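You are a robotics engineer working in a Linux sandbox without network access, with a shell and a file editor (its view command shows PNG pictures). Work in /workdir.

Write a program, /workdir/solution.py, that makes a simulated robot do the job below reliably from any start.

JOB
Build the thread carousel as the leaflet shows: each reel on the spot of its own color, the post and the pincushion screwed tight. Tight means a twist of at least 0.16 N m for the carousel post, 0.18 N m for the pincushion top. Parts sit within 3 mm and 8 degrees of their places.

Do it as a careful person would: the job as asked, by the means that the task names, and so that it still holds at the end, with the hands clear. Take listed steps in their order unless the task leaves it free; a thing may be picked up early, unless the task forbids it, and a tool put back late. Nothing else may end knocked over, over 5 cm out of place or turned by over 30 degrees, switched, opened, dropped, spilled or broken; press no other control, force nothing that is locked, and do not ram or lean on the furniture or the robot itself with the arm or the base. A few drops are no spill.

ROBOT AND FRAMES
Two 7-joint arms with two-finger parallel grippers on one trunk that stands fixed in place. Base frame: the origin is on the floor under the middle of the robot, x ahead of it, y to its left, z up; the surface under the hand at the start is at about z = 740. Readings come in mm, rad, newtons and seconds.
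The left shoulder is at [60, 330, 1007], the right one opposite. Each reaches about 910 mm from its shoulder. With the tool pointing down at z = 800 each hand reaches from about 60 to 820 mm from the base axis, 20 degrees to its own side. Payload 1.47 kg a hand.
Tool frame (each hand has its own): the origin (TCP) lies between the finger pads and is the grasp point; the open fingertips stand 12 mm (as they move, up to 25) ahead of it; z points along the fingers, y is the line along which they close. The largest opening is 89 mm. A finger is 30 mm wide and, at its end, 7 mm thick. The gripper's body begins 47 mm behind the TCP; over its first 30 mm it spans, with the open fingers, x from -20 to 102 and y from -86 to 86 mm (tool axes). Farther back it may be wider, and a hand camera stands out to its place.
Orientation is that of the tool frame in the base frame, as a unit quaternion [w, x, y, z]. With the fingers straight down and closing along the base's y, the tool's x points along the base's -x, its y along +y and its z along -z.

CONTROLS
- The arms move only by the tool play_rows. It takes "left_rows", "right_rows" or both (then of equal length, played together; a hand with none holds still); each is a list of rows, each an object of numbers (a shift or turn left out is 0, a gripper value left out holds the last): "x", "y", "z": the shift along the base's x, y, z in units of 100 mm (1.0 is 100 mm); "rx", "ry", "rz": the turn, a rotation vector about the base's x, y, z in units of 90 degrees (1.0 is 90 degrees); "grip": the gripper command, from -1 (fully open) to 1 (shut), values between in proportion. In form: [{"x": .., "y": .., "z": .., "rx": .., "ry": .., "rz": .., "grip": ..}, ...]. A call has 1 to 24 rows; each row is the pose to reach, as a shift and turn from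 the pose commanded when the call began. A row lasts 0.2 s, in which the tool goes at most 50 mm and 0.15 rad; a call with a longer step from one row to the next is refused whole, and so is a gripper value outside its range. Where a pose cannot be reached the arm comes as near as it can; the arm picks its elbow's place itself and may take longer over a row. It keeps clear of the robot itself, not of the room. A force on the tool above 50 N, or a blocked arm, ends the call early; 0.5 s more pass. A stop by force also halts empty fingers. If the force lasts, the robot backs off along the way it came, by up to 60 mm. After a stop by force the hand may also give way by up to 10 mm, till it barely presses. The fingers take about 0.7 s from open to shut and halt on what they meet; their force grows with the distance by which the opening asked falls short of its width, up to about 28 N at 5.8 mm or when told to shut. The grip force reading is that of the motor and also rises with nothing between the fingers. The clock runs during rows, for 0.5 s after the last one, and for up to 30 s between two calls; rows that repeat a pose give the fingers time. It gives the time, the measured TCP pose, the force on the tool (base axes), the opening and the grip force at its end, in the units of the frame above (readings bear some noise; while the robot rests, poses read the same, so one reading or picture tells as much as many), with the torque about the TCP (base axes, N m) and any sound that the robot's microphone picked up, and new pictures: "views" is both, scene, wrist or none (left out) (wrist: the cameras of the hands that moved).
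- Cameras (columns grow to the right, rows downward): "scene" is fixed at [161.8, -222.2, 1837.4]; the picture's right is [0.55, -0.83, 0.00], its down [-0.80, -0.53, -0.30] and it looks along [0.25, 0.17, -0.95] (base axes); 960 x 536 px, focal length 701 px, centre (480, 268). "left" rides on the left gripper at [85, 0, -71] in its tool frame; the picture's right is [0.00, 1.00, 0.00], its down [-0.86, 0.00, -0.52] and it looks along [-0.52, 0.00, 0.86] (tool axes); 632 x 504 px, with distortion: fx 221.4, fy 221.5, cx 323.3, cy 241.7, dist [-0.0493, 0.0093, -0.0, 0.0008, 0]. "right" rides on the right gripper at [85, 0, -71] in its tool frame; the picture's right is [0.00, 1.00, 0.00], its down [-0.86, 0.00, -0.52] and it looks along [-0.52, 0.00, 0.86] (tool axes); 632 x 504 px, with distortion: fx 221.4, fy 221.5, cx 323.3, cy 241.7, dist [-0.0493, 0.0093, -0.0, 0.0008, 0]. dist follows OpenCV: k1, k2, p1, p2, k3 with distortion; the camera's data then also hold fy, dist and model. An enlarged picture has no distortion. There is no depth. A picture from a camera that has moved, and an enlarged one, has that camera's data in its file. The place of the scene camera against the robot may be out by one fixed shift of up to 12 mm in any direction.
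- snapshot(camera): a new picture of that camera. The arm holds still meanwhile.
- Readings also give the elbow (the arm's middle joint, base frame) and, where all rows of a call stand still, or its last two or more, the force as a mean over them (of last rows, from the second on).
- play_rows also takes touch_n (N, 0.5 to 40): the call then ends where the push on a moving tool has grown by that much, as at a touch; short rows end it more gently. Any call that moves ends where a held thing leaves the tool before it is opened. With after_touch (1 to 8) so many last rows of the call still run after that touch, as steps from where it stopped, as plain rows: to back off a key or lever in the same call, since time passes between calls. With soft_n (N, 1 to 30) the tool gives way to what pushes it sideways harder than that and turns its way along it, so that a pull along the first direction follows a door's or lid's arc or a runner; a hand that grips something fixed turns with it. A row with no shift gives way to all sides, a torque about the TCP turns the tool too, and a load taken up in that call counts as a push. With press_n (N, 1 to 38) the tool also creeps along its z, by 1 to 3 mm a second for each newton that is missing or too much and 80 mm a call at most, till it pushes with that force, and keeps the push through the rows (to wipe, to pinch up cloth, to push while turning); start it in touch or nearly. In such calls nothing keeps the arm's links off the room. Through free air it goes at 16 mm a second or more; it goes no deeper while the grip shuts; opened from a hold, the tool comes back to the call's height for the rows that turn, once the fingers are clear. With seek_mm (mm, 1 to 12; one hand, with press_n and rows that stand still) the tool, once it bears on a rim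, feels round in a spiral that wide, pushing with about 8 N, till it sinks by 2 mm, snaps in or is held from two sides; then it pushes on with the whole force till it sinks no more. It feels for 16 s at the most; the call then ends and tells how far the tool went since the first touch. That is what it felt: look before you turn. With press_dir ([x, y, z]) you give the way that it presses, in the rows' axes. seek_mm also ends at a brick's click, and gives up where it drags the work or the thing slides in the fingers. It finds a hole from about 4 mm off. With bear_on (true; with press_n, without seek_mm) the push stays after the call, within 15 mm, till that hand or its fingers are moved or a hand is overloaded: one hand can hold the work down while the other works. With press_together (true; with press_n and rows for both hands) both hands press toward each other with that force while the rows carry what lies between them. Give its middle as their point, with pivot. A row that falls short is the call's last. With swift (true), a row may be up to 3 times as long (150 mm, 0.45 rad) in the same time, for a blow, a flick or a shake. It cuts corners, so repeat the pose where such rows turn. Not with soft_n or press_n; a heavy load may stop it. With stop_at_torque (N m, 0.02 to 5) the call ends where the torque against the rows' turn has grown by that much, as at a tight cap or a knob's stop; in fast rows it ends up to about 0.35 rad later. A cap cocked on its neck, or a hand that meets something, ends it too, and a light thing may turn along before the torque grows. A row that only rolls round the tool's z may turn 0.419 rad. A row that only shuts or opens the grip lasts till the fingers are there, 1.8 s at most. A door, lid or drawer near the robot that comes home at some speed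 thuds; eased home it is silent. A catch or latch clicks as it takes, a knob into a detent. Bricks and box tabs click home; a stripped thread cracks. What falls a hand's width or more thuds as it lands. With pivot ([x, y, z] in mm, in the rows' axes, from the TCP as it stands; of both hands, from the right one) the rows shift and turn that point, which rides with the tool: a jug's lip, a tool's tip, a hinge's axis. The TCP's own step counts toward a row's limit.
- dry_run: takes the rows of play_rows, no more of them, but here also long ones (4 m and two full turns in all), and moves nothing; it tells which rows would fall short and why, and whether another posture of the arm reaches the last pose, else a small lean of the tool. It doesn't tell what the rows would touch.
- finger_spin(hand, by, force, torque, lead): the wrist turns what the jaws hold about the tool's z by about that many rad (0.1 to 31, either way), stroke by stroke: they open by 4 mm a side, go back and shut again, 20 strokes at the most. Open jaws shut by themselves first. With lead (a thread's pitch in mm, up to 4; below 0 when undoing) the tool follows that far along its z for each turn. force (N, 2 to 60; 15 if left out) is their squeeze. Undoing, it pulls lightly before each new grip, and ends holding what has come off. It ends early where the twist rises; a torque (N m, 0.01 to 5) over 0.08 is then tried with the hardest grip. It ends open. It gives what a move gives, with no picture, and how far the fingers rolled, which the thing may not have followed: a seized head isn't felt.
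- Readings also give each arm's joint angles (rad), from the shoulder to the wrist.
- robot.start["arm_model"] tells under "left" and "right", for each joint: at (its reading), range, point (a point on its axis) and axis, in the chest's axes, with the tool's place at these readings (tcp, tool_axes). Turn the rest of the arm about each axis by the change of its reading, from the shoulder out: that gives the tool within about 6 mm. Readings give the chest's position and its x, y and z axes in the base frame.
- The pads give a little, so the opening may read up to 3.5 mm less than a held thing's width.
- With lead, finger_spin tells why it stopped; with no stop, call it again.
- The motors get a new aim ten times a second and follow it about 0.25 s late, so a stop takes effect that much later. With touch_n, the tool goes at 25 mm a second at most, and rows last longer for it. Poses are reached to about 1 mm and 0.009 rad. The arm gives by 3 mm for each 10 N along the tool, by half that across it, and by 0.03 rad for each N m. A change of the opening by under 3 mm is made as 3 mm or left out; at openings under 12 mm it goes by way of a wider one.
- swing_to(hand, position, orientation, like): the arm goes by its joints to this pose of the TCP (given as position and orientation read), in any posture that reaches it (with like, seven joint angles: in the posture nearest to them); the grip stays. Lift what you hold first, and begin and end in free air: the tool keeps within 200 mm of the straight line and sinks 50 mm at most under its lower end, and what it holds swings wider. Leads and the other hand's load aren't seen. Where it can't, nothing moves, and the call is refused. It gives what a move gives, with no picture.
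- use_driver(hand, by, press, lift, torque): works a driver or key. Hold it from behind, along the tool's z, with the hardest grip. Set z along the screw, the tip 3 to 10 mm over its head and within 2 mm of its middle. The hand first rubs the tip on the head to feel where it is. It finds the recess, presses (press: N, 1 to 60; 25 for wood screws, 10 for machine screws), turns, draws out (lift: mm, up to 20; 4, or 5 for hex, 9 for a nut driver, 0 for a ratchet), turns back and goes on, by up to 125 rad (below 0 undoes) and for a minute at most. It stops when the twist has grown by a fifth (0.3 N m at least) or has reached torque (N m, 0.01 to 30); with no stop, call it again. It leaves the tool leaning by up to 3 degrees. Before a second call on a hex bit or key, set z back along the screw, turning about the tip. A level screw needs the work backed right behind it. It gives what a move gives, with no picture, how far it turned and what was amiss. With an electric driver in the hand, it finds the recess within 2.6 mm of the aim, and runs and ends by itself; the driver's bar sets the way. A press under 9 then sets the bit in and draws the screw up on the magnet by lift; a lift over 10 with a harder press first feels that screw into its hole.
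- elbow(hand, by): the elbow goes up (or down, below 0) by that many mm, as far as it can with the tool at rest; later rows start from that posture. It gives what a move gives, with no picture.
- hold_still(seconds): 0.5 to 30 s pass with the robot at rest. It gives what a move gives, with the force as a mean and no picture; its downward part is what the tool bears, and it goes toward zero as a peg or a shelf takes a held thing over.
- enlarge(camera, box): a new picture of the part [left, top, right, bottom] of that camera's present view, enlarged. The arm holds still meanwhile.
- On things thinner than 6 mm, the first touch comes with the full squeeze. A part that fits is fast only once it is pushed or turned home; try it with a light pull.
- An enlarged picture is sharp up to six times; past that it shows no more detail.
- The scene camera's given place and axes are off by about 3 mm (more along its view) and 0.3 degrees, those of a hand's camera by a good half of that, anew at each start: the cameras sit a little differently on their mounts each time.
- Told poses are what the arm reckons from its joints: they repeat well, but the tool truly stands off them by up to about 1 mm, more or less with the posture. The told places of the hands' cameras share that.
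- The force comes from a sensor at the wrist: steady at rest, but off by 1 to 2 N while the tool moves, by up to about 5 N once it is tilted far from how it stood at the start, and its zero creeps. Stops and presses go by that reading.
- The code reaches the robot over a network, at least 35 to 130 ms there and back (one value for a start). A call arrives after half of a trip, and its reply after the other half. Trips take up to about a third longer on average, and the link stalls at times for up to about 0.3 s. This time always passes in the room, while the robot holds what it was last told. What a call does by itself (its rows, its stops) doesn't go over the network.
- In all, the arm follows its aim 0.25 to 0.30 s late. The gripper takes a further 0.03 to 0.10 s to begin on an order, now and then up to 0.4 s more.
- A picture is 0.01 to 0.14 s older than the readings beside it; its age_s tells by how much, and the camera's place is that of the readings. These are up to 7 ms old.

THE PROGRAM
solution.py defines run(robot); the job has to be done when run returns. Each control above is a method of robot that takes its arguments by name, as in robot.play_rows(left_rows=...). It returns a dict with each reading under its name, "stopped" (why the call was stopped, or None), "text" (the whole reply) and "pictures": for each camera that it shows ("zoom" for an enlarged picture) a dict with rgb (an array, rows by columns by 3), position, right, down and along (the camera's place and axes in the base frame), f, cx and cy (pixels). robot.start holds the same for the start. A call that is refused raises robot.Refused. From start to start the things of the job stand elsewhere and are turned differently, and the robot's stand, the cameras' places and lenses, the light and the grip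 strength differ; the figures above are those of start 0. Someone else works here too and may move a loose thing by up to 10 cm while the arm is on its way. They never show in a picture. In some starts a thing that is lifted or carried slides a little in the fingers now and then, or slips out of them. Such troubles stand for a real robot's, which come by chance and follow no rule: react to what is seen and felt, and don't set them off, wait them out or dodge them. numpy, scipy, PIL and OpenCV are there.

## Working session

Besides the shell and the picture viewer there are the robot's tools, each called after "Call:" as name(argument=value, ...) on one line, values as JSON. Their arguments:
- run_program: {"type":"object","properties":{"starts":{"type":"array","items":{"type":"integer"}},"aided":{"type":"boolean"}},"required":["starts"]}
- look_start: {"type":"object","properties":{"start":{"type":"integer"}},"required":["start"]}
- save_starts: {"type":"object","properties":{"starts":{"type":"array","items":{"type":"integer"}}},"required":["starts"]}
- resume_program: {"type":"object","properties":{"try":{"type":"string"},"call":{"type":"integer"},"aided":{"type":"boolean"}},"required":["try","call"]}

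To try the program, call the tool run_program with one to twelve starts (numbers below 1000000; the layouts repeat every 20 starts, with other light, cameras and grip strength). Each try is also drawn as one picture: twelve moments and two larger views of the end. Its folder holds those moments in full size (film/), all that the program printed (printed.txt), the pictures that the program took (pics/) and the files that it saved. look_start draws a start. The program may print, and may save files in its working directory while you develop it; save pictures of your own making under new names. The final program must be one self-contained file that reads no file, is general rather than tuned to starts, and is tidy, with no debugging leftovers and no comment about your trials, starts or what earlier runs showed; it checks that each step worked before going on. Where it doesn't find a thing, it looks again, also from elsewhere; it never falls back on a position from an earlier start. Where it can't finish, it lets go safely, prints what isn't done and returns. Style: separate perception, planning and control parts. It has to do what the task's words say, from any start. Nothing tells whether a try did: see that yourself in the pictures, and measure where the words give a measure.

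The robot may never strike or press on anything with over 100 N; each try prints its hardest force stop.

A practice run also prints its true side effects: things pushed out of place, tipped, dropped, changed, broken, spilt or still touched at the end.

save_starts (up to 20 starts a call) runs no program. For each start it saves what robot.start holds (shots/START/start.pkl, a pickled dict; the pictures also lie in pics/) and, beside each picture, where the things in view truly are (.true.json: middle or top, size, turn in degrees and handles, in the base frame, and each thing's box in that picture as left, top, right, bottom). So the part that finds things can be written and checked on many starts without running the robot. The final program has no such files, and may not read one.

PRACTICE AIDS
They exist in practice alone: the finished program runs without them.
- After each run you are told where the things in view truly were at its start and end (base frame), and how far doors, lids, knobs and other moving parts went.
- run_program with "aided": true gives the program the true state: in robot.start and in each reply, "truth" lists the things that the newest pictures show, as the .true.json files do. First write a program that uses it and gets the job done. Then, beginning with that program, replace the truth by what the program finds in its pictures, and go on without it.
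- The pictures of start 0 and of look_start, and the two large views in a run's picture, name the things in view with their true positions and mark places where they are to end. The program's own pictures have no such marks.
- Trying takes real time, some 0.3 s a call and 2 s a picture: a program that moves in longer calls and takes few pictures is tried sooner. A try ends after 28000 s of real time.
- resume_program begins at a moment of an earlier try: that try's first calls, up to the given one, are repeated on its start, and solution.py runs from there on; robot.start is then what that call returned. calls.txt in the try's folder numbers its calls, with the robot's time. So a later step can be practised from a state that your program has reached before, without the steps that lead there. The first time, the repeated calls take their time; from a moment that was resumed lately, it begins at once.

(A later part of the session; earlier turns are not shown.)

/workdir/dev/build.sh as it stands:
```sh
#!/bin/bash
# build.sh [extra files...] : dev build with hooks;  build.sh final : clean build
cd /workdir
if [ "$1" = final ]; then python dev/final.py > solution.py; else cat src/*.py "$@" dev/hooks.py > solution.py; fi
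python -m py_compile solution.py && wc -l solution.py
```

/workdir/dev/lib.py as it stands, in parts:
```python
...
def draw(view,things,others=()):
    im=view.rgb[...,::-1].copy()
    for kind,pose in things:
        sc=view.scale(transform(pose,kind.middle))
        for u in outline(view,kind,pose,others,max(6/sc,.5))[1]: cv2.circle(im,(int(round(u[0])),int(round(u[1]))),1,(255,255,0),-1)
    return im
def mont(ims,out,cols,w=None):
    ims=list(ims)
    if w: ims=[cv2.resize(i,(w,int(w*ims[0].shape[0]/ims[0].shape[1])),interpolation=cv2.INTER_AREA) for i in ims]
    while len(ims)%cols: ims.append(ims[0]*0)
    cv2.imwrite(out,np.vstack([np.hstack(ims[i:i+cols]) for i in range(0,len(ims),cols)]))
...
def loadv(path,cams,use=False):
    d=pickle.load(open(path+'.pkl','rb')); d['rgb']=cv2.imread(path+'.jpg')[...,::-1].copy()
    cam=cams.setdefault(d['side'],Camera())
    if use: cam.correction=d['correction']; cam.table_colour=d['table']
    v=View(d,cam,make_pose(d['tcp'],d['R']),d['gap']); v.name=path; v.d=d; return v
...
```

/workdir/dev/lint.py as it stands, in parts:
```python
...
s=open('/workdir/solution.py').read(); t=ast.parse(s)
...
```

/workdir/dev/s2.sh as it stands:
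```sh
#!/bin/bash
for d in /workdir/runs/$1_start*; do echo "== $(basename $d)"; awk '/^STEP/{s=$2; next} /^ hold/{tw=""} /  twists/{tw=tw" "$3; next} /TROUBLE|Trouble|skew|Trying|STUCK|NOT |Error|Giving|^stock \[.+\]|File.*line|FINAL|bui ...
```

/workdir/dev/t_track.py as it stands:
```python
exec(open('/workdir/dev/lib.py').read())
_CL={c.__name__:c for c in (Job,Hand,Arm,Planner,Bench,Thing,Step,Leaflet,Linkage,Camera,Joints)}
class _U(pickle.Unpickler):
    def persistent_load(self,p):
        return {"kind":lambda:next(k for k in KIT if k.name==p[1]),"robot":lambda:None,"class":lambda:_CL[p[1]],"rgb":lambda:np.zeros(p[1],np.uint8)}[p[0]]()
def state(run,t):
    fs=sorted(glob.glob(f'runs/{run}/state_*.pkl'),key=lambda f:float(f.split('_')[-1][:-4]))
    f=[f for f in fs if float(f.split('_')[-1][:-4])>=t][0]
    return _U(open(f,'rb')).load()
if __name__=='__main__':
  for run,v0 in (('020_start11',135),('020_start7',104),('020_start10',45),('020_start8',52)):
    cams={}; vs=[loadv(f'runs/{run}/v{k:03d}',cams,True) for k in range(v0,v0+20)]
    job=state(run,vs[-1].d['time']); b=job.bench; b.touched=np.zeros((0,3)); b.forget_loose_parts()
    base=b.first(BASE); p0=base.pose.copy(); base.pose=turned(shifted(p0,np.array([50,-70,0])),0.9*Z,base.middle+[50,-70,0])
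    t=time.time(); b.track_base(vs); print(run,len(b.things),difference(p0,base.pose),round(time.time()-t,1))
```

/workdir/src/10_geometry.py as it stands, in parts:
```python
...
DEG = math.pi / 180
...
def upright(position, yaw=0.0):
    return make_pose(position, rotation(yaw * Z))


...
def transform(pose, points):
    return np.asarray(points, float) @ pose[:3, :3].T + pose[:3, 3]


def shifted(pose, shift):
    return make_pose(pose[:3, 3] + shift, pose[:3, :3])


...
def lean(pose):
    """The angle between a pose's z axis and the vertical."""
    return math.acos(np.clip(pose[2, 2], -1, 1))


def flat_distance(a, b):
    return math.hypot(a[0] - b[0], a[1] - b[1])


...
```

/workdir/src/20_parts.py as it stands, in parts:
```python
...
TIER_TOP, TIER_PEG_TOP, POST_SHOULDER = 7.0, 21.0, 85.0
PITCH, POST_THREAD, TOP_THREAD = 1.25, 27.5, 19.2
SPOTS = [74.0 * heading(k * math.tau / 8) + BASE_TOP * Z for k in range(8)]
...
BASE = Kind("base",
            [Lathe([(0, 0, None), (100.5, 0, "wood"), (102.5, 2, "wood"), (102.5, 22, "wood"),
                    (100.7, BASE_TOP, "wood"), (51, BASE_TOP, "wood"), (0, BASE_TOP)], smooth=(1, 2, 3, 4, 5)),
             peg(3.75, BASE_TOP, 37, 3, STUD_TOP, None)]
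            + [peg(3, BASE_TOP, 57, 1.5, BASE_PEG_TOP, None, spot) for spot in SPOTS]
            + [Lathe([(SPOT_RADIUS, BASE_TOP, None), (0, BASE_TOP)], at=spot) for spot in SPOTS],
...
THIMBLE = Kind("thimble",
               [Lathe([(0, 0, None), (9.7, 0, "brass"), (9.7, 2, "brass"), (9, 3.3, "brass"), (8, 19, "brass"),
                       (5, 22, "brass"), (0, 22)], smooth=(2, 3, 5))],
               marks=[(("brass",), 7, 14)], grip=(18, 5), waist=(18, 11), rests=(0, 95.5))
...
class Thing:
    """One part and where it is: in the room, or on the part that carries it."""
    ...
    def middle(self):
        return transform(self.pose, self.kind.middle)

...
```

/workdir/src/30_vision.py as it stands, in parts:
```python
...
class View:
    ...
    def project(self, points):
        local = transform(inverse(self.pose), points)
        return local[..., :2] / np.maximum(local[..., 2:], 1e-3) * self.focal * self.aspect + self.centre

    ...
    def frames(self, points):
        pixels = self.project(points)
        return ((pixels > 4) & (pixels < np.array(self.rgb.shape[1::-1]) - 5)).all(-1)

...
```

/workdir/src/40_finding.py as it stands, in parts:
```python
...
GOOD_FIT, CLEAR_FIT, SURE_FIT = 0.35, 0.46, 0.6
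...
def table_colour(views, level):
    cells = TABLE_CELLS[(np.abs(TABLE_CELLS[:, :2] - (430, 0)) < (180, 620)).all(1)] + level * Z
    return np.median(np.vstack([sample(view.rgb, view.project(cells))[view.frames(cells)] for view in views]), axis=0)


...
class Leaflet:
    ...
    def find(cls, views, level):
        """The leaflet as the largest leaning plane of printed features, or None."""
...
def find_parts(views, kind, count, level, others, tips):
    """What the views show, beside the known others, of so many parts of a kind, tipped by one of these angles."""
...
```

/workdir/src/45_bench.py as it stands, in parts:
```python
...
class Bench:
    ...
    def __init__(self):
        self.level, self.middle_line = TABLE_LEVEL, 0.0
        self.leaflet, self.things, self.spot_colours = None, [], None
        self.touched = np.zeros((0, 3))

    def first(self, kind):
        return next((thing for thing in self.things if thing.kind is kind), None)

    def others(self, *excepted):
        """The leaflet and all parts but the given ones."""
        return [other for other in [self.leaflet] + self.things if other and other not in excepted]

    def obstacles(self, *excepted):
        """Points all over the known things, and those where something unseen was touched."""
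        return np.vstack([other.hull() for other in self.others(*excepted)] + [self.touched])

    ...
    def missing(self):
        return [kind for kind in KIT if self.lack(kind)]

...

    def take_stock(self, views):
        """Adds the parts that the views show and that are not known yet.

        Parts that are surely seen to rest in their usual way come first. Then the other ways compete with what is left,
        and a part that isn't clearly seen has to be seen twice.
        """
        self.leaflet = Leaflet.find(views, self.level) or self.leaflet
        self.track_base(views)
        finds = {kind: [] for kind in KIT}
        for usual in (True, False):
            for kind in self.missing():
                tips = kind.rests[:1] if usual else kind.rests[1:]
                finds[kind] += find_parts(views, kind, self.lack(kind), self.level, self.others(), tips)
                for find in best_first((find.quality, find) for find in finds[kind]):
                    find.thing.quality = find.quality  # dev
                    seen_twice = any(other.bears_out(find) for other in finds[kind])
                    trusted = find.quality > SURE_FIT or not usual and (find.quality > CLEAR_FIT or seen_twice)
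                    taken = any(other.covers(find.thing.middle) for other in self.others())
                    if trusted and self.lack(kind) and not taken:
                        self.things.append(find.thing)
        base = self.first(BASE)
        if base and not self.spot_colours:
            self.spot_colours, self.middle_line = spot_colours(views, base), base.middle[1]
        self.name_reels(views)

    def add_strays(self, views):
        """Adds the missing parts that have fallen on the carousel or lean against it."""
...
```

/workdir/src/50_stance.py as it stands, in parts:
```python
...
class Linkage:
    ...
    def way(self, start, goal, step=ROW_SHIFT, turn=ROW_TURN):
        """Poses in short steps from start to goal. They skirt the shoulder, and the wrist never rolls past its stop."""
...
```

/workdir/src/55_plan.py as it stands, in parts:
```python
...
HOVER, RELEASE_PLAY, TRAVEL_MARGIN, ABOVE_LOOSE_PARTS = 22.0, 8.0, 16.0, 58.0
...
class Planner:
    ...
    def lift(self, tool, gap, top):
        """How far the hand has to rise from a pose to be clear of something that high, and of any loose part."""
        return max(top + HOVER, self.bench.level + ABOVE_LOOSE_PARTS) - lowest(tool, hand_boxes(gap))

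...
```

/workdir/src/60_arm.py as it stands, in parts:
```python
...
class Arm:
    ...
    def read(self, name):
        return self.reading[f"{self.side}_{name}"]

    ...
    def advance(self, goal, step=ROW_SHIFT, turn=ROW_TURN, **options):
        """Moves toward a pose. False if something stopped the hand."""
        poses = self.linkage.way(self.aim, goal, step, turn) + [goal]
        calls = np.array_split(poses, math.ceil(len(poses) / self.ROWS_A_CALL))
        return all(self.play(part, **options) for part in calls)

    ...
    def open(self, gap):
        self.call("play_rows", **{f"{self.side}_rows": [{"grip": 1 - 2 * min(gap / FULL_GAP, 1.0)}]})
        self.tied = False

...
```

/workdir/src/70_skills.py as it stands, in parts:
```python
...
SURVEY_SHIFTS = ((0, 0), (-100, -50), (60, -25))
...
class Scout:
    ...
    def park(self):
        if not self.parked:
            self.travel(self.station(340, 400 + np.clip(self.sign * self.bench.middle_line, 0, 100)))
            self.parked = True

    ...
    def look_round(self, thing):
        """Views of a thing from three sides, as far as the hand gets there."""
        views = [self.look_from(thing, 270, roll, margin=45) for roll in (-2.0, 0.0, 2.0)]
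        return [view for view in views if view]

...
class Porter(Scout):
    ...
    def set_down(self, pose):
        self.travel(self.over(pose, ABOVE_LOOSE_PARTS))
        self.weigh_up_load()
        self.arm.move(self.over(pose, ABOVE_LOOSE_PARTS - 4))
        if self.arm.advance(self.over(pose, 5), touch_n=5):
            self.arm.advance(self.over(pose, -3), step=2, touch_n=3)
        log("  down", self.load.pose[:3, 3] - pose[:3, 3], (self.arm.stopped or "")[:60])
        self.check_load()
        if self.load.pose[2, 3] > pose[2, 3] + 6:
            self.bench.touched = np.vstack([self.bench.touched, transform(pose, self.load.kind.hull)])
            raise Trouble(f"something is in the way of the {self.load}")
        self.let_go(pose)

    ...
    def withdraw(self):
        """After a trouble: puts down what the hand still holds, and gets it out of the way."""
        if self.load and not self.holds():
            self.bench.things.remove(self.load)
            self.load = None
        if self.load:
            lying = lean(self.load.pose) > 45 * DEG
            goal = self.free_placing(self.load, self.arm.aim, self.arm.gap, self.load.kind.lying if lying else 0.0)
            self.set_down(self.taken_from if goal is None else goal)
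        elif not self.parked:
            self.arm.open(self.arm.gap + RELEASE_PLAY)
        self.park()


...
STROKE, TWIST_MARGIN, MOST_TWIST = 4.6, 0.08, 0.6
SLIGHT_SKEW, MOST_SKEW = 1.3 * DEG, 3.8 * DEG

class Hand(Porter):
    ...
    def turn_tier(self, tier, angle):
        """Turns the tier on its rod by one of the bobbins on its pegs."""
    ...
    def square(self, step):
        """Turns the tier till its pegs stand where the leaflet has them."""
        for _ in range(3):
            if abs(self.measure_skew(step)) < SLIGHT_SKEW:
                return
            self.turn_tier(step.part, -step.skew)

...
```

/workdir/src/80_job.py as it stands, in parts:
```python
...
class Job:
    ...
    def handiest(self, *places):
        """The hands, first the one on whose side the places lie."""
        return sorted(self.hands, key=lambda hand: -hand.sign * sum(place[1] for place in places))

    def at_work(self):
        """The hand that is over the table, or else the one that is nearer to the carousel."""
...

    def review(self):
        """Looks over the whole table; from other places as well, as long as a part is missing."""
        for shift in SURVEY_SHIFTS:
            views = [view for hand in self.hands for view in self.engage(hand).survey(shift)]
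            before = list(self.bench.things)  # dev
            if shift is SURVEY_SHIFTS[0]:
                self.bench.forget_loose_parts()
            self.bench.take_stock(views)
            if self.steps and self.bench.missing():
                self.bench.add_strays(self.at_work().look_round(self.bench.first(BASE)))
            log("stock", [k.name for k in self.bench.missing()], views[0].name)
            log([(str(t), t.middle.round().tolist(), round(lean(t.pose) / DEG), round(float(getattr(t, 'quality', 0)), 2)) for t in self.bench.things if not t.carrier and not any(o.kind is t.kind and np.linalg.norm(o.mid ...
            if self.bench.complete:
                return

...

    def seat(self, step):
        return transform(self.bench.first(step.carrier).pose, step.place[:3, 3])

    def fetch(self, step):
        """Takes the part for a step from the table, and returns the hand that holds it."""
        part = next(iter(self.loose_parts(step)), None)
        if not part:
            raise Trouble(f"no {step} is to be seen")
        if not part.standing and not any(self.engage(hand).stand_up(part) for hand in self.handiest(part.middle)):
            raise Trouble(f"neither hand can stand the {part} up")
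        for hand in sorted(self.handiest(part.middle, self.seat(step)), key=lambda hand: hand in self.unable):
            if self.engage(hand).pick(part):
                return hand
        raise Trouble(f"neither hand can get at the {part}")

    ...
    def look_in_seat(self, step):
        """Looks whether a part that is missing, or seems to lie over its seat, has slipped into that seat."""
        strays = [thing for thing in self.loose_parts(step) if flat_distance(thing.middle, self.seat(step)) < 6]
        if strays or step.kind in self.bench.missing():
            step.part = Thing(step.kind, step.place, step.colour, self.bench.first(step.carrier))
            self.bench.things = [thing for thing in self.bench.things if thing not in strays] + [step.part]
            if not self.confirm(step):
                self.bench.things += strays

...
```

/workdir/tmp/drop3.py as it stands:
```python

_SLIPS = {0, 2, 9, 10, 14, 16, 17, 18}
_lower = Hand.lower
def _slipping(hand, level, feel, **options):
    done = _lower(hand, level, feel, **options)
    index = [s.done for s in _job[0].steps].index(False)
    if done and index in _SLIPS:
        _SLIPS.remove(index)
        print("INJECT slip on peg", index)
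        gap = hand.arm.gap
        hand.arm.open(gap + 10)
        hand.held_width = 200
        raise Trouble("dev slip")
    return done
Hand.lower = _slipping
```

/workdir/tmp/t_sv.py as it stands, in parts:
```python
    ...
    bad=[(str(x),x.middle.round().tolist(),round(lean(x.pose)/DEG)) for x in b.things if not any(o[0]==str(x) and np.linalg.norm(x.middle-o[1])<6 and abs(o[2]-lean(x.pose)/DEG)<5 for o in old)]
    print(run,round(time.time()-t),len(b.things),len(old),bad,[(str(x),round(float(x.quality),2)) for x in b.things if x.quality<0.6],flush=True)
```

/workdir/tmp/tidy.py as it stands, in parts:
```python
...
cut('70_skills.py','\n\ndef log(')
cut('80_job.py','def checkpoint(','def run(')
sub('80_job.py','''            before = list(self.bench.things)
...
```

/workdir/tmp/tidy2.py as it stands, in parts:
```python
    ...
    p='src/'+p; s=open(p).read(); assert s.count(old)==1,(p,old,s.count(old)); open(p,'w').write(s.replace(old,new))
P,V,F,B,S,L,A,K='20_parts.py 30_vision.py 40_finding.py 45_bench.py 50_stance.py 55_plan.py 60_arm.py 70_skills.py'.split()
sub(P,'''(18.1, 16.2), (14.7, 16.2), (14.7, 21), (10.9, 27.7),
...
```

View /workdir/runs/054_start42/film.png

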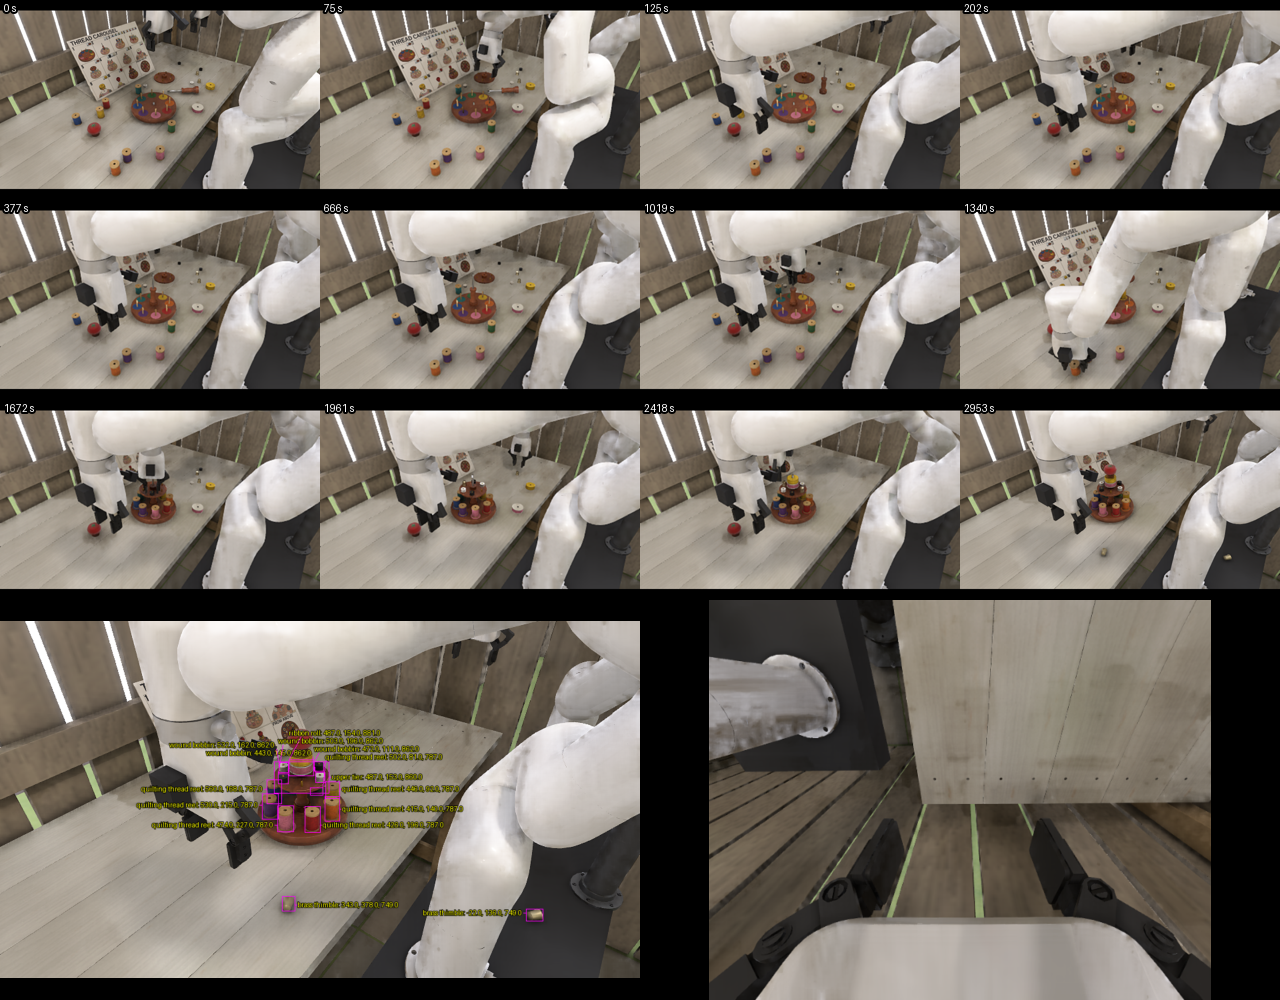

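```bash
cd /workdir && for s in 42 48; do echo "=== $s"; sed -n '/INJECT slip on peg 18/,$p' runs/054_start$s/printed.txt | grep -v "elbow\|  -> \|^  base\|^\[\]\|strays\|^stock\|settle base" | cut -c1-125 | head -48; done
```

```text
=== 42
INJECT slip on peg 18
Trouble: dev slip.
   ! 2627.9 {'heard': 'thud, thud'}
STEP 18 pincushion t=2815.7
  settle pincushion v725 [490.16 155.04 911.48] [ 2.3  -1.89  0.  ] 0.2 0.67 0.66
NOT SEATED?
  settle pincushion v728 [488.61 155.26 910.88] [1.47 0.3  0.  ] -0.0 0.69 0.66
  settle pincushion v729 [488.82 155.81 910.88] [0.21 0.54 0.  ] -0.0 0.52 0.71
  grip 52.8 [-1.0, -0.5, 3.6] 28.0 [0.646, 0.681, 0.33, 1.143, -0.211, 1.351, -2.194]
  stroke True [487.8, 156.6, 954.5] 52.8 [-2.5, 1.0, 1.9] [0.15, -0.18, 0.01]
  stroke True [488.0, 156.9, 954.1] 52.1 [-4.3, 0.2, 1.0] [0.25, -0.09, 0.02]
  stroke True [487.8, 157.1, 953.9] 53.2 [-2.5, 2.0, 0.9] [0.14, -0.21, 0.02]
   ! stop 2881.9 stopped in row 7 (right hand): the torque grew by the amount asked; the commanded pose is now the measured o
  stroke False [487.1, 156.1, 954.0] 53.2 [-2.4, -0.3, 0.9] [0.09, -0.15, -0.18]
  twists 1.85 0.51 [-1.0, -0.6, 0.9]
  settle pincushion v730 [487.15 154.58 910.87] [ 0.02 -0.39 -0.01] 0.0 0.81 0.67
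Trouble: the base is not where it was.
  settle upper tier v755 [486.87 153.66 848.89] [ 0.54  0.32 -0.01] 13.3 0.51 0.49
  skew 14.299080568627971
NOT done: upper tier.
                                                                                                                             
=== 48
INJECT slip on peg 18
Trouble: dev slip.
   ! 2183.1 {'heard': 'thud, thud'}
STEP 18 pincushion t=2406.7
  settle pincushion v640 [461.48 -48.96 910.01] [ 1.78 -0.46  0.  ] 0.1 0.60 0.47
  settle pincushion v641 [462.38 -51.13 910.01] [ 0.9  -2.18  0.01] 0.0 0.64 0.65
  grip 53.2 [-1.2, 0.8, 2.4] 28.1 [0.347, 0.08, 0.265, 1.986, -0.026, 1.079, -2.281]
  stroke True [462.0, -50.8, 953.6] 53.2 [-1.4, 0.8, -0.1] [-0.09, -0.12, -0.02]
   ! stop 2451.4 stopped in row 17 (right hand): the torque grew by the amount asked; the commanded pose is now the measured 
  stroke False [462.1, -50.6, 953.2] 52.8 [-2.4, 1.6, -0.1] [-0.1, -0.09, -0.22]
  twists 1.85 0.67 [-2.1, -0.2, 0.1]
  settle pincushion v642 [457.46 -50.91 910.  ] [-2.24 -2.42 -0.01] 0.0 0.77 0.68
NOT SEATED?
Trouble: the base is not where it was.
STEP 18 pincushion t=2490.3
  settle pincushion v665 [457.31 -50.71 910.  ] [-2.39 -2.22 -0.01] -0.0 0.68 0.63
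  grip 53.2 [-1.7, 0.7, 1.8] 28.0 [0.276, 0.066, 0.344, 2.004, -0.023, 1.072, -2.286]
   ! stop 2519.5 stopped in row 2 (right hand): the torque grew by the amount asked; the commanded pose is now the measured o
  stroke False [457.0, -50.4, 954.4] 53.2 [-2.5, 2.1, 1.1] [-0.1, -0.13, -0.26]
  twists 1.85 0.75 [-1.2, 1.0, 2.3]
  settle pincushion v666 [461.39 -46.47 910.  ] [ 1.69  2.03 -0.  ] 0.0 0.81 0.65
NOT SEATED?
Trouble: the base is not where it was.
STEP 18 pincushion t=2554.6
  settle pincushion v689 [461.27 -45.9  910.38] [ 0.18  0.1  -0.  ] -0.0 0.57 0.66
  grip 52.8 [-1.5, 0.6, 0.3] 27.7 [0.271, 0.089, 0.356, 1.977, -0.035, 1.08, -2.276]
   ! stop 2583.0 stopped in row 2 (right hand): the torque grew by the amount asked; the commanded pose is now the measured o
  stroke False [460.9, -46.1, 954.5] 52.8 [-2.9, 1.1, 1.0] [-0.12, -0.09, -0.26]
  twists 1.85 0.64 [-3.4, 0.2, 1.6]
  settle pincushion v690 [460.88 -44.77 910.38] [-0.2   1.23 -0.  ] 0.0 0.58 0.68
Trouble: the base is not where it was.
  settle upper tier v715 [460.82 -45.69 848.86] [ 0.65 -0.48 -0.01] 3.8 0.48 0.58
  skew 4.760610271155083
NOT done: upper tier.
                                                                                                                             
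```

```bash
cd /workdir && for s in 42 48; do echo "=== $s"; sed -n '/INJECT slip on peg 14/,/STEP 16/p' runs/054_start$s/printed.txt | grep -E "STEP|thimble|NOT|STUCK|  in " | cut -c1-200 | head -32; done
```

```text
=== 42
  strays thimble [(0.43, [519.0, 159.0, 867.0], 0), (0.43, [519.0, 159.0, 867.0], 0), (0.37, [519.0, 158.0, 866.0], 0), (0.3, [563.0, 80.0, 749.0], 95), (0.3, [517.0, 157.0, 864.0], 95), (0.29, [521.0
[('thimble', [519.0, 159.0, 867.0], 0, 0.0)]
STEP 14 thimble t=1947.8
  settle thimble v483 [519.29 159.   855.99] [ 2.1  -0.07 -0.  ] -0.0 0.77 0.47
NOT SEATED?
  settle thimble v484 [519.29 159.01 855.99] [ 2.09 -0.06 -0.  ] 0.0 0.76 0.47
NOT SEATED?
  settle thimble v488 [519.2  158.53 855.96] [ 0.22  0.14 -0.  ] 0.0 0.80 0.56
  settle thimble v489 [519.24 158.58 855.96] [ 0.04  0.05 -0.  ] 0.0 0.82 0.57
STEP 15 thimble t=1954.5
 pick thimble right 96 0 40
  settle thimble v490 [ 465.12 -253.41  739.98] [ 0.53  0.06 -0.02] -0.0 0.81 0.96
  in [ 0.2   0.07 -0.22] [-0.9, -0.5, 1.1] 18.8 False
  settle thimble v495 [429.25 151.93 855.95] [ 0.05 -0.02 -0.  ] 0.0 0.85 0.41
STEP 16 ribbon roll t=1980.1
=== 48
[('thimble', [509.0, -133.0, 751.0], 0, 0.48)]
STEP 14 thimble t=1397.6
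 pick thimble left 36 0 40
  settle thimble v349 [351.96 111.56 739.87] [ 0.15  0.02 -0.13] -0.0 0.87 0.97
  in [ 0.72 -0.39 18.76] [1.1, -0.6, 0.1] 18.9 True
  STUCK 18.762995987782574
  in [ 0.32 -0.04 18.77] [1.0, -0.6, 0.2] 18.5 True
  STUCK 18.768540386373047
  in [ 0.98 -1.12 19.94] [1.0, -0.3, 0.2] 18.5 True
  STUCK 19.936441425321277
  in [ 0.53 -0.62 18.88] [0.7, 0.0, 0.6] 18.5 True
  STUCK 18.876248992679734
Trouble: the thimble sticks 19 mm above its seat.
  strays thimble [(0.43, [473.0, -58.0, 867.0], 0), (0.39, [472.0, -57.0, 867.0], 0), (0.39, [472.0, -57.0, 867.0], 0), (0.24, [473.0, -58.0, 865.0], 95), (0.17, [474.0, -64.0, 865.0], 96)]
[('thimble', [473.0, -58.0, 867.0], 0, 0.0)]
STEP 14 thimble t=1553.6
  settle thimble v387 [473.3  -57.41 855.9 ] [ 2.29  0.09 -0.  ] 0.0 0.89 0.67
NOT SEATED?
  settle thimble v388 [473.28 -57.38 855.9 ] [ 2.27  0.12 -0.  ] 0.0 0.89 0.66
NOT SEATED?
  settle thimble v392 [473.08 -57.34 855.89] [ 1.83  0.82 -0.  ] -0.0 0.84 0.59
NOT SEATED?
  settle thimble v396 [473.23 -57.58 855.81] [ 1.62  0.8  -0.  ] -0.0 0.71 0.61
  settle thimble v397 [473.29 -57.59 855.81] [ 0.06 -0.02 -0.  ] -0.0 0.73 0.63
STEP 15 thimble t=1568.9
 pick thimble left 96 0 40
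  settle thimble v398 [509.69  89.86 739.96] [ 0.8  -0.07 -0.04] -0.0 0.81 0.96
  in [ 0.51  0.35 -0.23] [0.9, -0.6, 0.7] 17.9 False
  settle thimble v403 [383.18 -44.97 855.88] [ 0.78  0.35 -0.  ] -0.0 0.82 0.59
STEP 16 ribbon roll t=1601.3
```

```bash
cd /workdir && python - <<'E'
import glob,re,collections
c=collections.Counter()
for f in sorted(glob.glob('runs/0[2-5]*/printed.txt')):
    L=[l for l in open(f).read().split('\n') if not re.match(r'\s+(elbow|->)',l)]
    for i,l in enumerate(L):
        if re.match(r'(TROUBLE|Trouble)',l) and ('left the tool' in l or 'slipped out' in l):
            prev=[x.split()[0] for x in L[max(0,i-8):i] if x.strip() and x.split()[0] not in ('!','loose','SLID','TRUTH')]
            c[tuple(prev[-2:])]+=1
print(c)
E
cat > tmp/t_fp.py <<'E'
exec(open('/workdir/dev/t_track.py').read().split("if __name__")[0])
_CL['Stance']=Stance
run='054_start48'
L=open(f'runs/{run}/printed.txt').read().split('\n'); i=next(i for i,l in enumerate(L) if '[509.0, -133.0' in l); v0=int(L[i-1].split('v')[-1]); print(L[i-1])
cams={}; vs=[loadv(f'runs/{run}/v{k:03d}',cams,True) for k in range(v0,v0+20)]
for c in cams.values(): c.table_colour=table_colour([v for v in vs if v.camera is c],740)
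b=state(run,1397).bench; b.things=[t for t in b.things if flat_distance(t.middle,(509,-133))>5]
f=find_parts(vs,THIMBLE,1,740,b.others(),THIMBLE.rests); print([(round(float(x.quality),2),x.thing.middle.round().tolist(),round(lean(x.thing.pose)/DEG)) for x in f])
ims=[]
for v in vs:
    if v.frames(np.array([[509,-133,751.]]))[0]:
        u=v.project(np.array([[509,-133,751.]]))[0].astype(int); im=cv2.copyMakeBorder(draw(v,[(THIMBLE,upright((509,-133,740)))],b.others()),70,70,70,70,cv2.BORDER_CONSTANT)
        ims.append(cv2.resize(im[u[1]:u[1]+140,u[0]:u[0]+140],(250,250)))
mont(ims[:6],'tmp/m.png',6)
E
python tmp/t_fp.py
```

```text
Counter({('grip', 'held'): 12})
stock [] v329
[(0.47, [509.0, -133.0, 751.0], 0), (0.37, [481.0, -137.0, 749.0], 96)]
```

View /workdir/tmp/m.png

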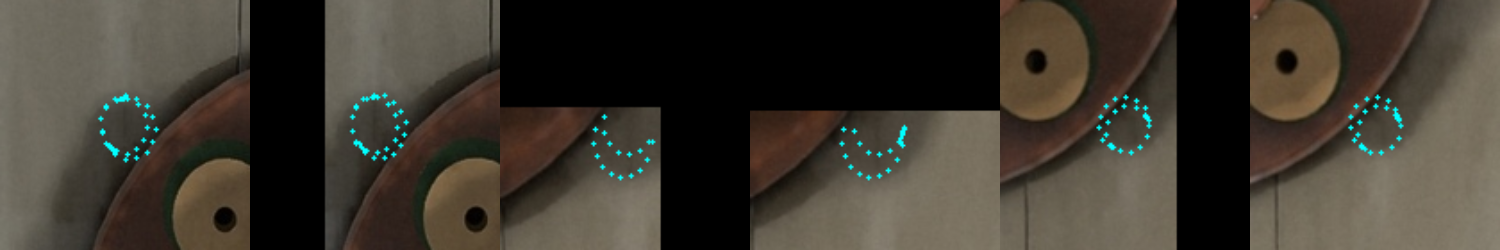

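```bash
cd /workdir && for s in 42 48; do echo "== $s"; grep -n -E "slip on peg 18|thud, thud|^stock \['pinc|STEP 18" runs/054_start$s/printed.txt | cut -c1-70; done; grep -B16 -A2 " 2627.9 s" runs/054_start42/calls.txt | tr '\n' ';'; echo;  grep -B16 -A2 " 2183.1 s" runs/054_start48/calls.txt | tr '\n' ';'
```

```text
== 42
521:STEP 18 pincushion t=2555.0
536:STEP 18 pincushion t=2597.0
547:INJECT slip on peg 18
549:   ! 2627.9 {'heard': 'thud, thud'}
555:stock ['pincushion'] v662
562:stock ['pincushion'] v683
567:stock ['pincushion'] v704
569:STEP 18 pincushion t=2815.7
== 48
487:STEP 18 pincushion t=2133.6
497:STEP 18 pincushion t=2151.2
508:INJECT slip on peg 18
510:   ! 2183.1 {'heard': 'thud, thud'}
516:stock ['pincushion'] v571
529:stock ['pincushion'] v594
536:stock ['pincushion'] v617
538:STEP 18 pincushion t=2406.7
555:STEP 18 pincushion t=2490.3
568:STEP 18 pincushion t=2554.6
1614 2607.0 s enlarge;1615 2609.8 s play_rows;1616 2611.4 s play_rows;1617 2611.5 s enlarge;1618 2611.8 s dry_run;1619 2613.3 s play_rows;1620 2616.3 s play_rows;1621 2618.2 s play_rows;1622 2618.3 s enlarge;1623 2618.7 s enlarge;1624 2619.0 s enlarge;1625 2620.1 s play_rows;1626 2621.4 s play_rows;1627 2623.1 s play_rows;1628 2624.1 s play_rows;1629 2625.2 s play_rows;1630 2627.9 s play_rows;1631 2629.0 s elbow;1632 2630.9 s play_rows;
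1419 2163.9 s enlarge;1420 2166.6 s play_rows;1421 2168.4 s play_rows;1422 2168.5 s enlarge;1423 2168.7 s dry_run;1424 2170.1 s play_rows;1425 2172.1 s play_rows;1426 2173.2 s play_rows;1427 2173.3 s enlarge;1428 2173.7 s enlarge;1429 2173.9 s enlarge;1430 2175.0 s play_rows;1431 2176.2 s play_rows;1432 2177.8 s play_rows;1433 2178.9 s play_rows;1434 2179.9 s play_rows;1435 2183.1 s play_rows;1436 2184.6 s play_rows;1437 2184.7 s enlarge;
```

```bash
cd /workdir && python - <<'E'
def sub(p,old,new,n=1):
    p='src/'+p; s=open(p).read(); assert s.count(old)==n,(p,old,s.count(old)); open(p,'w').write(s.replace(old,new))
J,K,B='80_job.py','70_skills.py','45_bench.py'
sub(K,'''            self.bench.things.remove(self.load)
            self.load = None
        if self.load:
''','''            lost, self.load = self.load, None
            self.bench.things.remove(lost)
            self.arm.open(self.held_width + RELEASE_PLAY)
            self.arm.advance(shifted(self.arm.aim, max(self.planner.lift(self.arm.aim, self.arm.gap, lost.top), 0) * Z))
        elif self.load:
''')
sub(K,'''"""After a trouble: puts down what the hand still holds, and gets it out of the way."""''',
 '''"""After a trouble: puts down what the hand still holds, or rises clear of what it has lost, and parks it."""''')
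sub(K,'self.bench.touched = np.vstack([self.bench.touched, ','self.bench.unseen = np.vstack([self.bench.unseen, ')
sub(B,'self.touched','self.unseen',4)
sub(B,'and those where something unseen was touched."""','and those where something unseen has been touched or may be."""')
sub(J,'''                self.bench.add_strays(self.at_work().look_round(self.bench.first(BASE)))
''','''                self.search_carousel()
''')
sub(J,'''    def review(self):
''','''    def seat(self, step):
        return self.bench.first(step.carrier).pose @ step.place

    def search_carousel(self):
        """Looks for missing parts on and around the carousel, keeping clear of the seat into which one may have slid."""
        step = next((step for step in self.steps if not step.done), self.steps[-1])
        hand, self.bench.unseen = self.at_work(), transform(self.seat(step), step.kind.hull)
        self.bench.add_strays(hand.look_round(self.bench.first(BASE)))
        hand.park()
        self.bench.unseen = self.bench.unseen[:0]

    def review(self):
''')
sub(J,'''    def seat(self, step):
        return transform(self.bench.first(step.carrier).pose, step.place[:3, 3])

''','')
sub(J,'self.handiest(part.middle, self.seat(step))','self.handiest(part.middle, self.seat(step)[:3, 3])')
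sub(J,'flat_distance(thing.middle, self.seat(step)) < 6','flat_distance(thing.middle, self.seat(step)[:3, 3]) < 6')
sub(J,'''            step.part = Thing(step.kind, step.place, step.colour, self.bench.first(step.carrier))
''','''            place = shifted(step.place, THREAD_START * Z) if step.twist else step.place
            step.part = Thing(step.kind, place, step.colour, self.bench.first(step.carrier))
''')
sub('20_parts.py','PITCH, POST_THREAD, TOP_THREAD = 1.25, 27.5, 19.2','PITCH, THREAD_START, POST_THREAD, TOP_THREAD = 1.25, 3.5, 27.5, 19.2')
sub(B,'''                    trusted = find.quality > SURE_FIT or not usual and (find.quality > CLEAR_FIT or seen_twice)
''','''                    trusted = find.quality > SURE_FIT or not usual and (find.quality > CLEAR_FIT or seen_twice)
                    find.thing.twice = seen_twice  # dev
''')
E
sed -i 's/(str(x),round(float(x.quality),2))/(str(x),round(float(x.quality),2),bool(x.twice))/' tmp/t_sv.py
(timeout 570 python tmp/t_sv.py runs/043_start15 runs/043_start16 runs/043_start7 runs/044_start3 runs/052_start33 runs/052_start34 runs/052_start35 runs/054_start42 > tmp/a.txt 2>&1 &  timeout 570 python tmp/t_sv.py runs/045_start25 runs/045_start28 runs/045_start29 runs/045_start31 runs/052_start37 runs/052_start39 runs/052_start41 runs/054_start48 > tmp/b.txt 2>&1; wait); cat tmp/a.txt tmp/b.txt
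```

```text
runs/043_start15 47 20 20 [] [('thimble', 0.57, True)]
runs/043_start16 70 20 20 [] [('teal reel', 0.59, True)]
runs/043_start7 52 20 20 [] [('pincushion', 0.51, True)]
runs/044_start3 42 20 20 [] [('post', 0.55, True)]
runs/052_start33 39 20 20 [] [('post', 0.6, True)]
runs/052_start34 42 20 20 [] [('post', 0.59, False)]
runs/052_start35 33 20 20 [] []
runs/054_start42 52 20 20 [] [('thimble', 0.59, True)]
runs/045_start25 38 20 20 [] [('post', 0.59, True)]
runs/045_start28 89 20 20 [] [('post', 0.53, True), ('pincushion', 0.52, True), ('white bobbin', 0.6, True)]
runs/045_start29 36 20 20 [] [('post', 0.58, True)]
runs/045_start31 40 20 20 [] [('post', 0.5, False)]
runs/052_start37 37 20 20 [] []
runs/052_start39 46 20 20 [] [('post', 0.58, True)]
runs/052_start41 37 20 20 [] [('post', 0.6, True)]
runs/054_start48 38 20 20 [] []
```

```bash
cd /workdir && python - <<'E'
def sub(p,old,new,n=1):
    p='src/'+p; s=open(p).read(); assert s.count(old)==n,(p,old,s.count(old)); open(p,'w').write(s.replace(old,new))
J,B='80_job.py','45_bench.py'
sub(B,'def take_stock(self, views):','def take_stock(self, views, clear=CLEAR_FIT):')
sub(B,'(find.quality > CLEAR_FIT or seen_twice)','(find.quality > clear or seen_twice)')
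sub(B,"and a part that isn't clearly seen has to be seen twice.","and a part whose fit is not above `clear` has to be seen twice.")
sub(J,'''as long as a part is missing."""
        for shift in SURVEY_SHIFTS:
''','''as long as a part is missing.

        Once work has begun a part may lie on the carousel, so a faint find counts only after a search there.
        """
        for count, shift in enumerate(SURVEY_SHIFTS):
''')
sub(J,'if shift is SURVEY_SHIFTS[0]:','if not count:')
sub(J,'self.bench.take_stock(views)','self.bench.take_stock(views, SURE_FIT if self.steps and not count else CLEAR_FIT)')
E
sed -i 's/^_SLIPS = .*/_SLIPS = {0, 14, 18}/' tmp/drop3.py
dev/build.sh final && python dev/lint.py; dev/build.sh tmp/skew.py tmp/drop3.py
```

```text
2207 solution.py
once: ['run']
undefined: set()
2060 121 """Looks for missing parts on and around the carousel, keeping clear o
2345 solution.py
```

Call:
run_program(starts=[42,48], aided=true)

```text
start 42: the program ran to its end; ended at 1604 s after 1093 calls; force stops 0; side effects: none; picture: runs/055_start42/film.png
truly, at the start (base frame, mm): quilting thread reel middle [657.0, 276.0, 763.0], turned 63.0 degrees; quilting thread reel middle [368.0, 492.0, 763.0], turned 54.0 degrees; quilting thread reel middle [628.0, 334.0, 763.0], turned -108.0 degrees; quilting thread reel middle [329.0, 220.0, 763.0], turned -42.0 degrees; quilting thread reel middle [615.0, 98.0, 763.0], turned -172.0 degrees; quilting thread reel middle [673.0, 423.0, 763.0], turned -163.0 degrees; quilting thread reel middle [372.0, 433.0, 763.0], turned 122.0 degrees; quilting thread reel middle [287.0, 354.0, 763.0], turned -146.0 degrees; upper tier middle [597.0, -104.0, 751.0], turned 143.0 degrees; brass thimble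 middle [415.0, -182.0, 751.0], turned 109.0 degrees; wound bobbin middle [439.0, -143.0, 746.0], turned 175.0 degrees; wound bobbin middle [474.0, -314.0, 746.0], turned -105.0 degrees; brass thimble middle [465.0, -253.0, 751.0], turned -20.0 degrees; wound bobbin middle [626.0, 32.0, 746.0], turned 31.0 degrees; wound bobbin middle [622.0, -304.0, 746.0], turned -64.0 degrees; ribbon roll middle [306.0, 39.0, 750.0], turned 113.0 degrees
truly, at the end (base frame, mm): quilting thread reel middle [400.0, 150.0, 787.0], turned -9.0 degrees; quilting thread reel middle [421.0, 98.0, 787.0], turned 125.0 degrees; quilting thread reel middle [474.0, 76.0, 787.0], turned -169.0 degrees; quilting thread reel middle [526.0, 98.0, 787.0], turned -88.0 degrees; quilting thread reel middle [548.0, 150.0, 787.0], turned 151.0 degrees; quilting thread reel middle [527.0, 202.0, 787.0], turned -138.0 degrees; quilting thread reel middle [475.0, 224.0, 787.0], turned 146.0 degrees; quilting thread reel middle [422.0, 202.0, 787.0], turned 131.0 degrees; upper tier middle [474.0, 150.0, 860.0], turned 151.0 degrees; brass thimble middle [519.0, 150.0, 867.0], turned 155.0 degrees; wound bobbin middle [452.0, 110.0, 862.0], turned -164.0 degrees; wound bobbin middle [451.0, 189.0, 862.0], turned -58.0 degrees; brass thimble middle [429.0, 151.0, 867.0], turned 15.0 degrees; wound bobbin middle [496.0, 189.0, 862.0], turned 46.0 degrees; wound bobbin middle [497.0, 111.0, 862.0], turned -28.0 degrees; ribbon roll middle [474.0, 150.0, 881.0], turned 137.0 degrees

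start 48: the program ran to its end; ended at 1585 s after 1101 calls; force stops 0; side effects: none; picture: runs/055_start48/film.png
truly, at the start (base frame, mm): quilting thread reel middle [238.0, 204.0, 763.0], turned 122.0 degrees; quilting thread reel middle [512.0, 202.0, 763.0], turned -24.0 degrees; quilting thread reel middle [392.0, 269.0, 763.0], turned 148.0 degrees; quilting thread reel middle [451.0, 111.0, 763.0], turned -134.0 degrees; quilting thread reel middle [601.0, -10.0, 763.0], turned 179.0 degrees; quilting thread reel middle [500.0, 283.0, 763.0], turned 176.0 degrees; quilting thread reel middle [409.0, 339.0, 763.0], turned 119.0 degrees; quilting thread reel middle [267.0, 366.0, 763.0], turned -45.0 degrees; upper tier middle [478.0, -249.0, 751.0], turned 112.0 degrees; brass thimble middle [353.0, 111.0, 751.0], turned 98.0 degrees; wound bobbin middle [256.0, -299.0, 746.0], turned -77.0 degrees; wound bobbin middle [264.0, -226.0, 746.0], turned 36.0 degrees; brass thimble middle [281.0, 56.0, 751.0], turned -81.0 degrees; wound bobbin middle [590.0, -161.0, 746.0], turned -169.0 degrees; wound bobbin middle [345.0, -384.0, 746.0], turned 68.0 degrees; ribbon roll middle [508.0, -394.0, 750.0], turned -117.0 degrees
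truly, at the end (base frame, mm): quilting thread reel middle [350.0, -50.0, 787.0], turned -130.0 degrees; quilting thread reel middle [372.0, -103.0, 787.0], turned -108.0 degrees; quilting thread reel middle [425.0, -124.0, 787.0], turned 76.0 degrees; quilting thread reel middle [477.0, -103.0, 787.0], turned -86.0 degrees; quilting thread reel middle [498.0, -50.0, 787.0], turned 179.0 degrees; quilting thread reel middle [478.0, 2.0, 787.0], turned -169.0 degrees; quilting thread reel middle [425.0, 24.0, 787.0], turned 47.0 degrees; quilting thread reel middle [372.0, 2.0, 787.0], turned -13.0 degrees; upper tier middle [424.0, -50.0, 860.0], turned 150.0 degrees; brass thimble middle [379.0, -51.0, 867.0], turned 108.0 degrees; wound bobbin middle [401.0, -89.0, 862.0], turned 28.0 degrees; wound bobbin middle [402.0, -12.0, 862.0], turned 48.0 degrees; brass thimble middle [470.0, -50.0, 867.0], turned -70.0 degrees; wound bobbin middle [446.0, -11.0, 862.0], turned 168.0 degrees; wound bobbin middle [447.0, -89.0, 862.0], turned 116.0 degrees; ribbon roll middle [425.0, -51.0, 881.0], turned -64.0 degrees
```

```bash
cd /workdir && dev/s2.sh 055 110 36; grep -h heard runs/055_*/printed.txt
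```

```text
== 055_start42
0: Trouble: dev slip.
0: stock ['post'] v035
0: stock ['post'] v058
0: stock ['post'] v081
0: NOT SEATED?
1: Trouble: the fingers have missed the blue reel.
14: Trouble: dev slip.
14: NOT SEATED?
18: skew 0.24712826882051295
18: INJECT skew 5.0
18: skew 5.496742776341516
18: skew 2.7629337939946854
18: skew 2.198878107018696
18: Trouble: dev slip.
18: stock ['pincushion'] v272
18: stock ['pincushion'] v295
18: stock ['pincushion'] v318
18: NOT SEATED?
18: skew 1.2824566679040594
18: The carousel is built.
twists 0.35 0.61 0.29
== 055_start48
0: Trouble: dev slip.
0: stock ['post'] v037
0: stock ['post'] v060
0: stock ['post'] v083
0: NOT SEATED?
14: Trouble: dev slip.
14: STUCK 19.222321517710384
14: STUCK 18.911504342608737
14: STUCK 19.511020908193245
14: STUCK 20.717315576698297
14: Trouble: the thimble sticks 21 mm above its seat.
14: NOT SEATED?
18: skew -0.9046051519854856
18: INJECT skew 5.0
18: skew 1.9197562219479818
18: skew 0.13151124618276466
18: Trouble: dev slip.
18: stock ['pincushion'] v285
18: stock ['pincushion'] v308
18: stock ['pincushion'] v331
18: NOT SEATED?
18: skew 0.2647262553070439
18: The carousel is built.
twists 0.31 0.46 0.31 0.12 0.34
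```

```bash
cd /workdir; sed -n '/INJECT slip on peg 14/,/STUCK/p' runs/055_start48/printed.txt | grep -v "elbow\|  -> \|^  base" | cut -c1-200 | head -8; python - <<'E'
def sub(p,old,new,n=1):
    p='src/'+p; s=open(p).read(); assert s.count(old)==n,(p,old,s.count(old)); open(p,'w').write(s.replace(old,new))
K='70_skills.py'
sub(K,'SLIGHT_SKEW, MOST_SKEW = 1.3 * DEG, 3.8 * DEG','PEG_PLAY, SLIGHT_SKEW, MOST_SKEW = 1.0 * DEG, 1.5 * DEG, 3.8 * DEG')
sub(K,'self.turn_tier(step.part, -step.skew)','self.turn_tier(step.part, -step.skew - math.copysign(PEG_PLAY, step.skew))')
sub('80_job.py','on and around the carousel, keeping clear of the seat into which one may have slid."""','on and around the carousel, keeping clear of the seat that one may have slid into."""')
sub('80_job.py','"""Looks for missing parts on and around the carousel, keeping','"""Looks for missing parts on and by the carousel, keeping')
E
grep -n "strays thimble" runs/055_start*/printed.txt | cut -c1-220
```

```text
INJECT slip on peg 14
Trouble: dev slip.
stock [] v189
[('thimble', [509.0, -121.0, 751.0], 0, 0.38)]
STEP 14 thimble t=937.2
 pick thimble left 36 0 40
  settle thimble v209 [352.1  111.6  739.99] [ 0.25  0.11 -0.01] -0.0 0.85 0.96
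  grip 18.9 [0.6, -0.2, 0.7] 27.8 [0.637, 0.073, 0.005, 2.634, -0.009, 0.433, -1.864]
runs/055_start42/printed.txt:259:  strays thimble [(0.56, [520.0, 151.0, 867.0], 0), (0.55, [520.0, 151.0, 867.0], 0), (0.55, [521.0, 151.0, 866.0], 0), (0.34, [519.0, 149.0, 864.0], 95), (0.3, [520.0, 153.0, 865.0], 95)
runs/055_start48/printed.txt:304:  strays thimble [(0.47, [470.0, -52.0, 867.0], 0), (0.44, [469.0, -51.0, 867.0], 0), (0.28, [515.0, -124.0, 749.0], 95), (0.23, [474.0, -53.0, 865.0], 95), (0.17, [487.0, -54.0, 865.0], 
```

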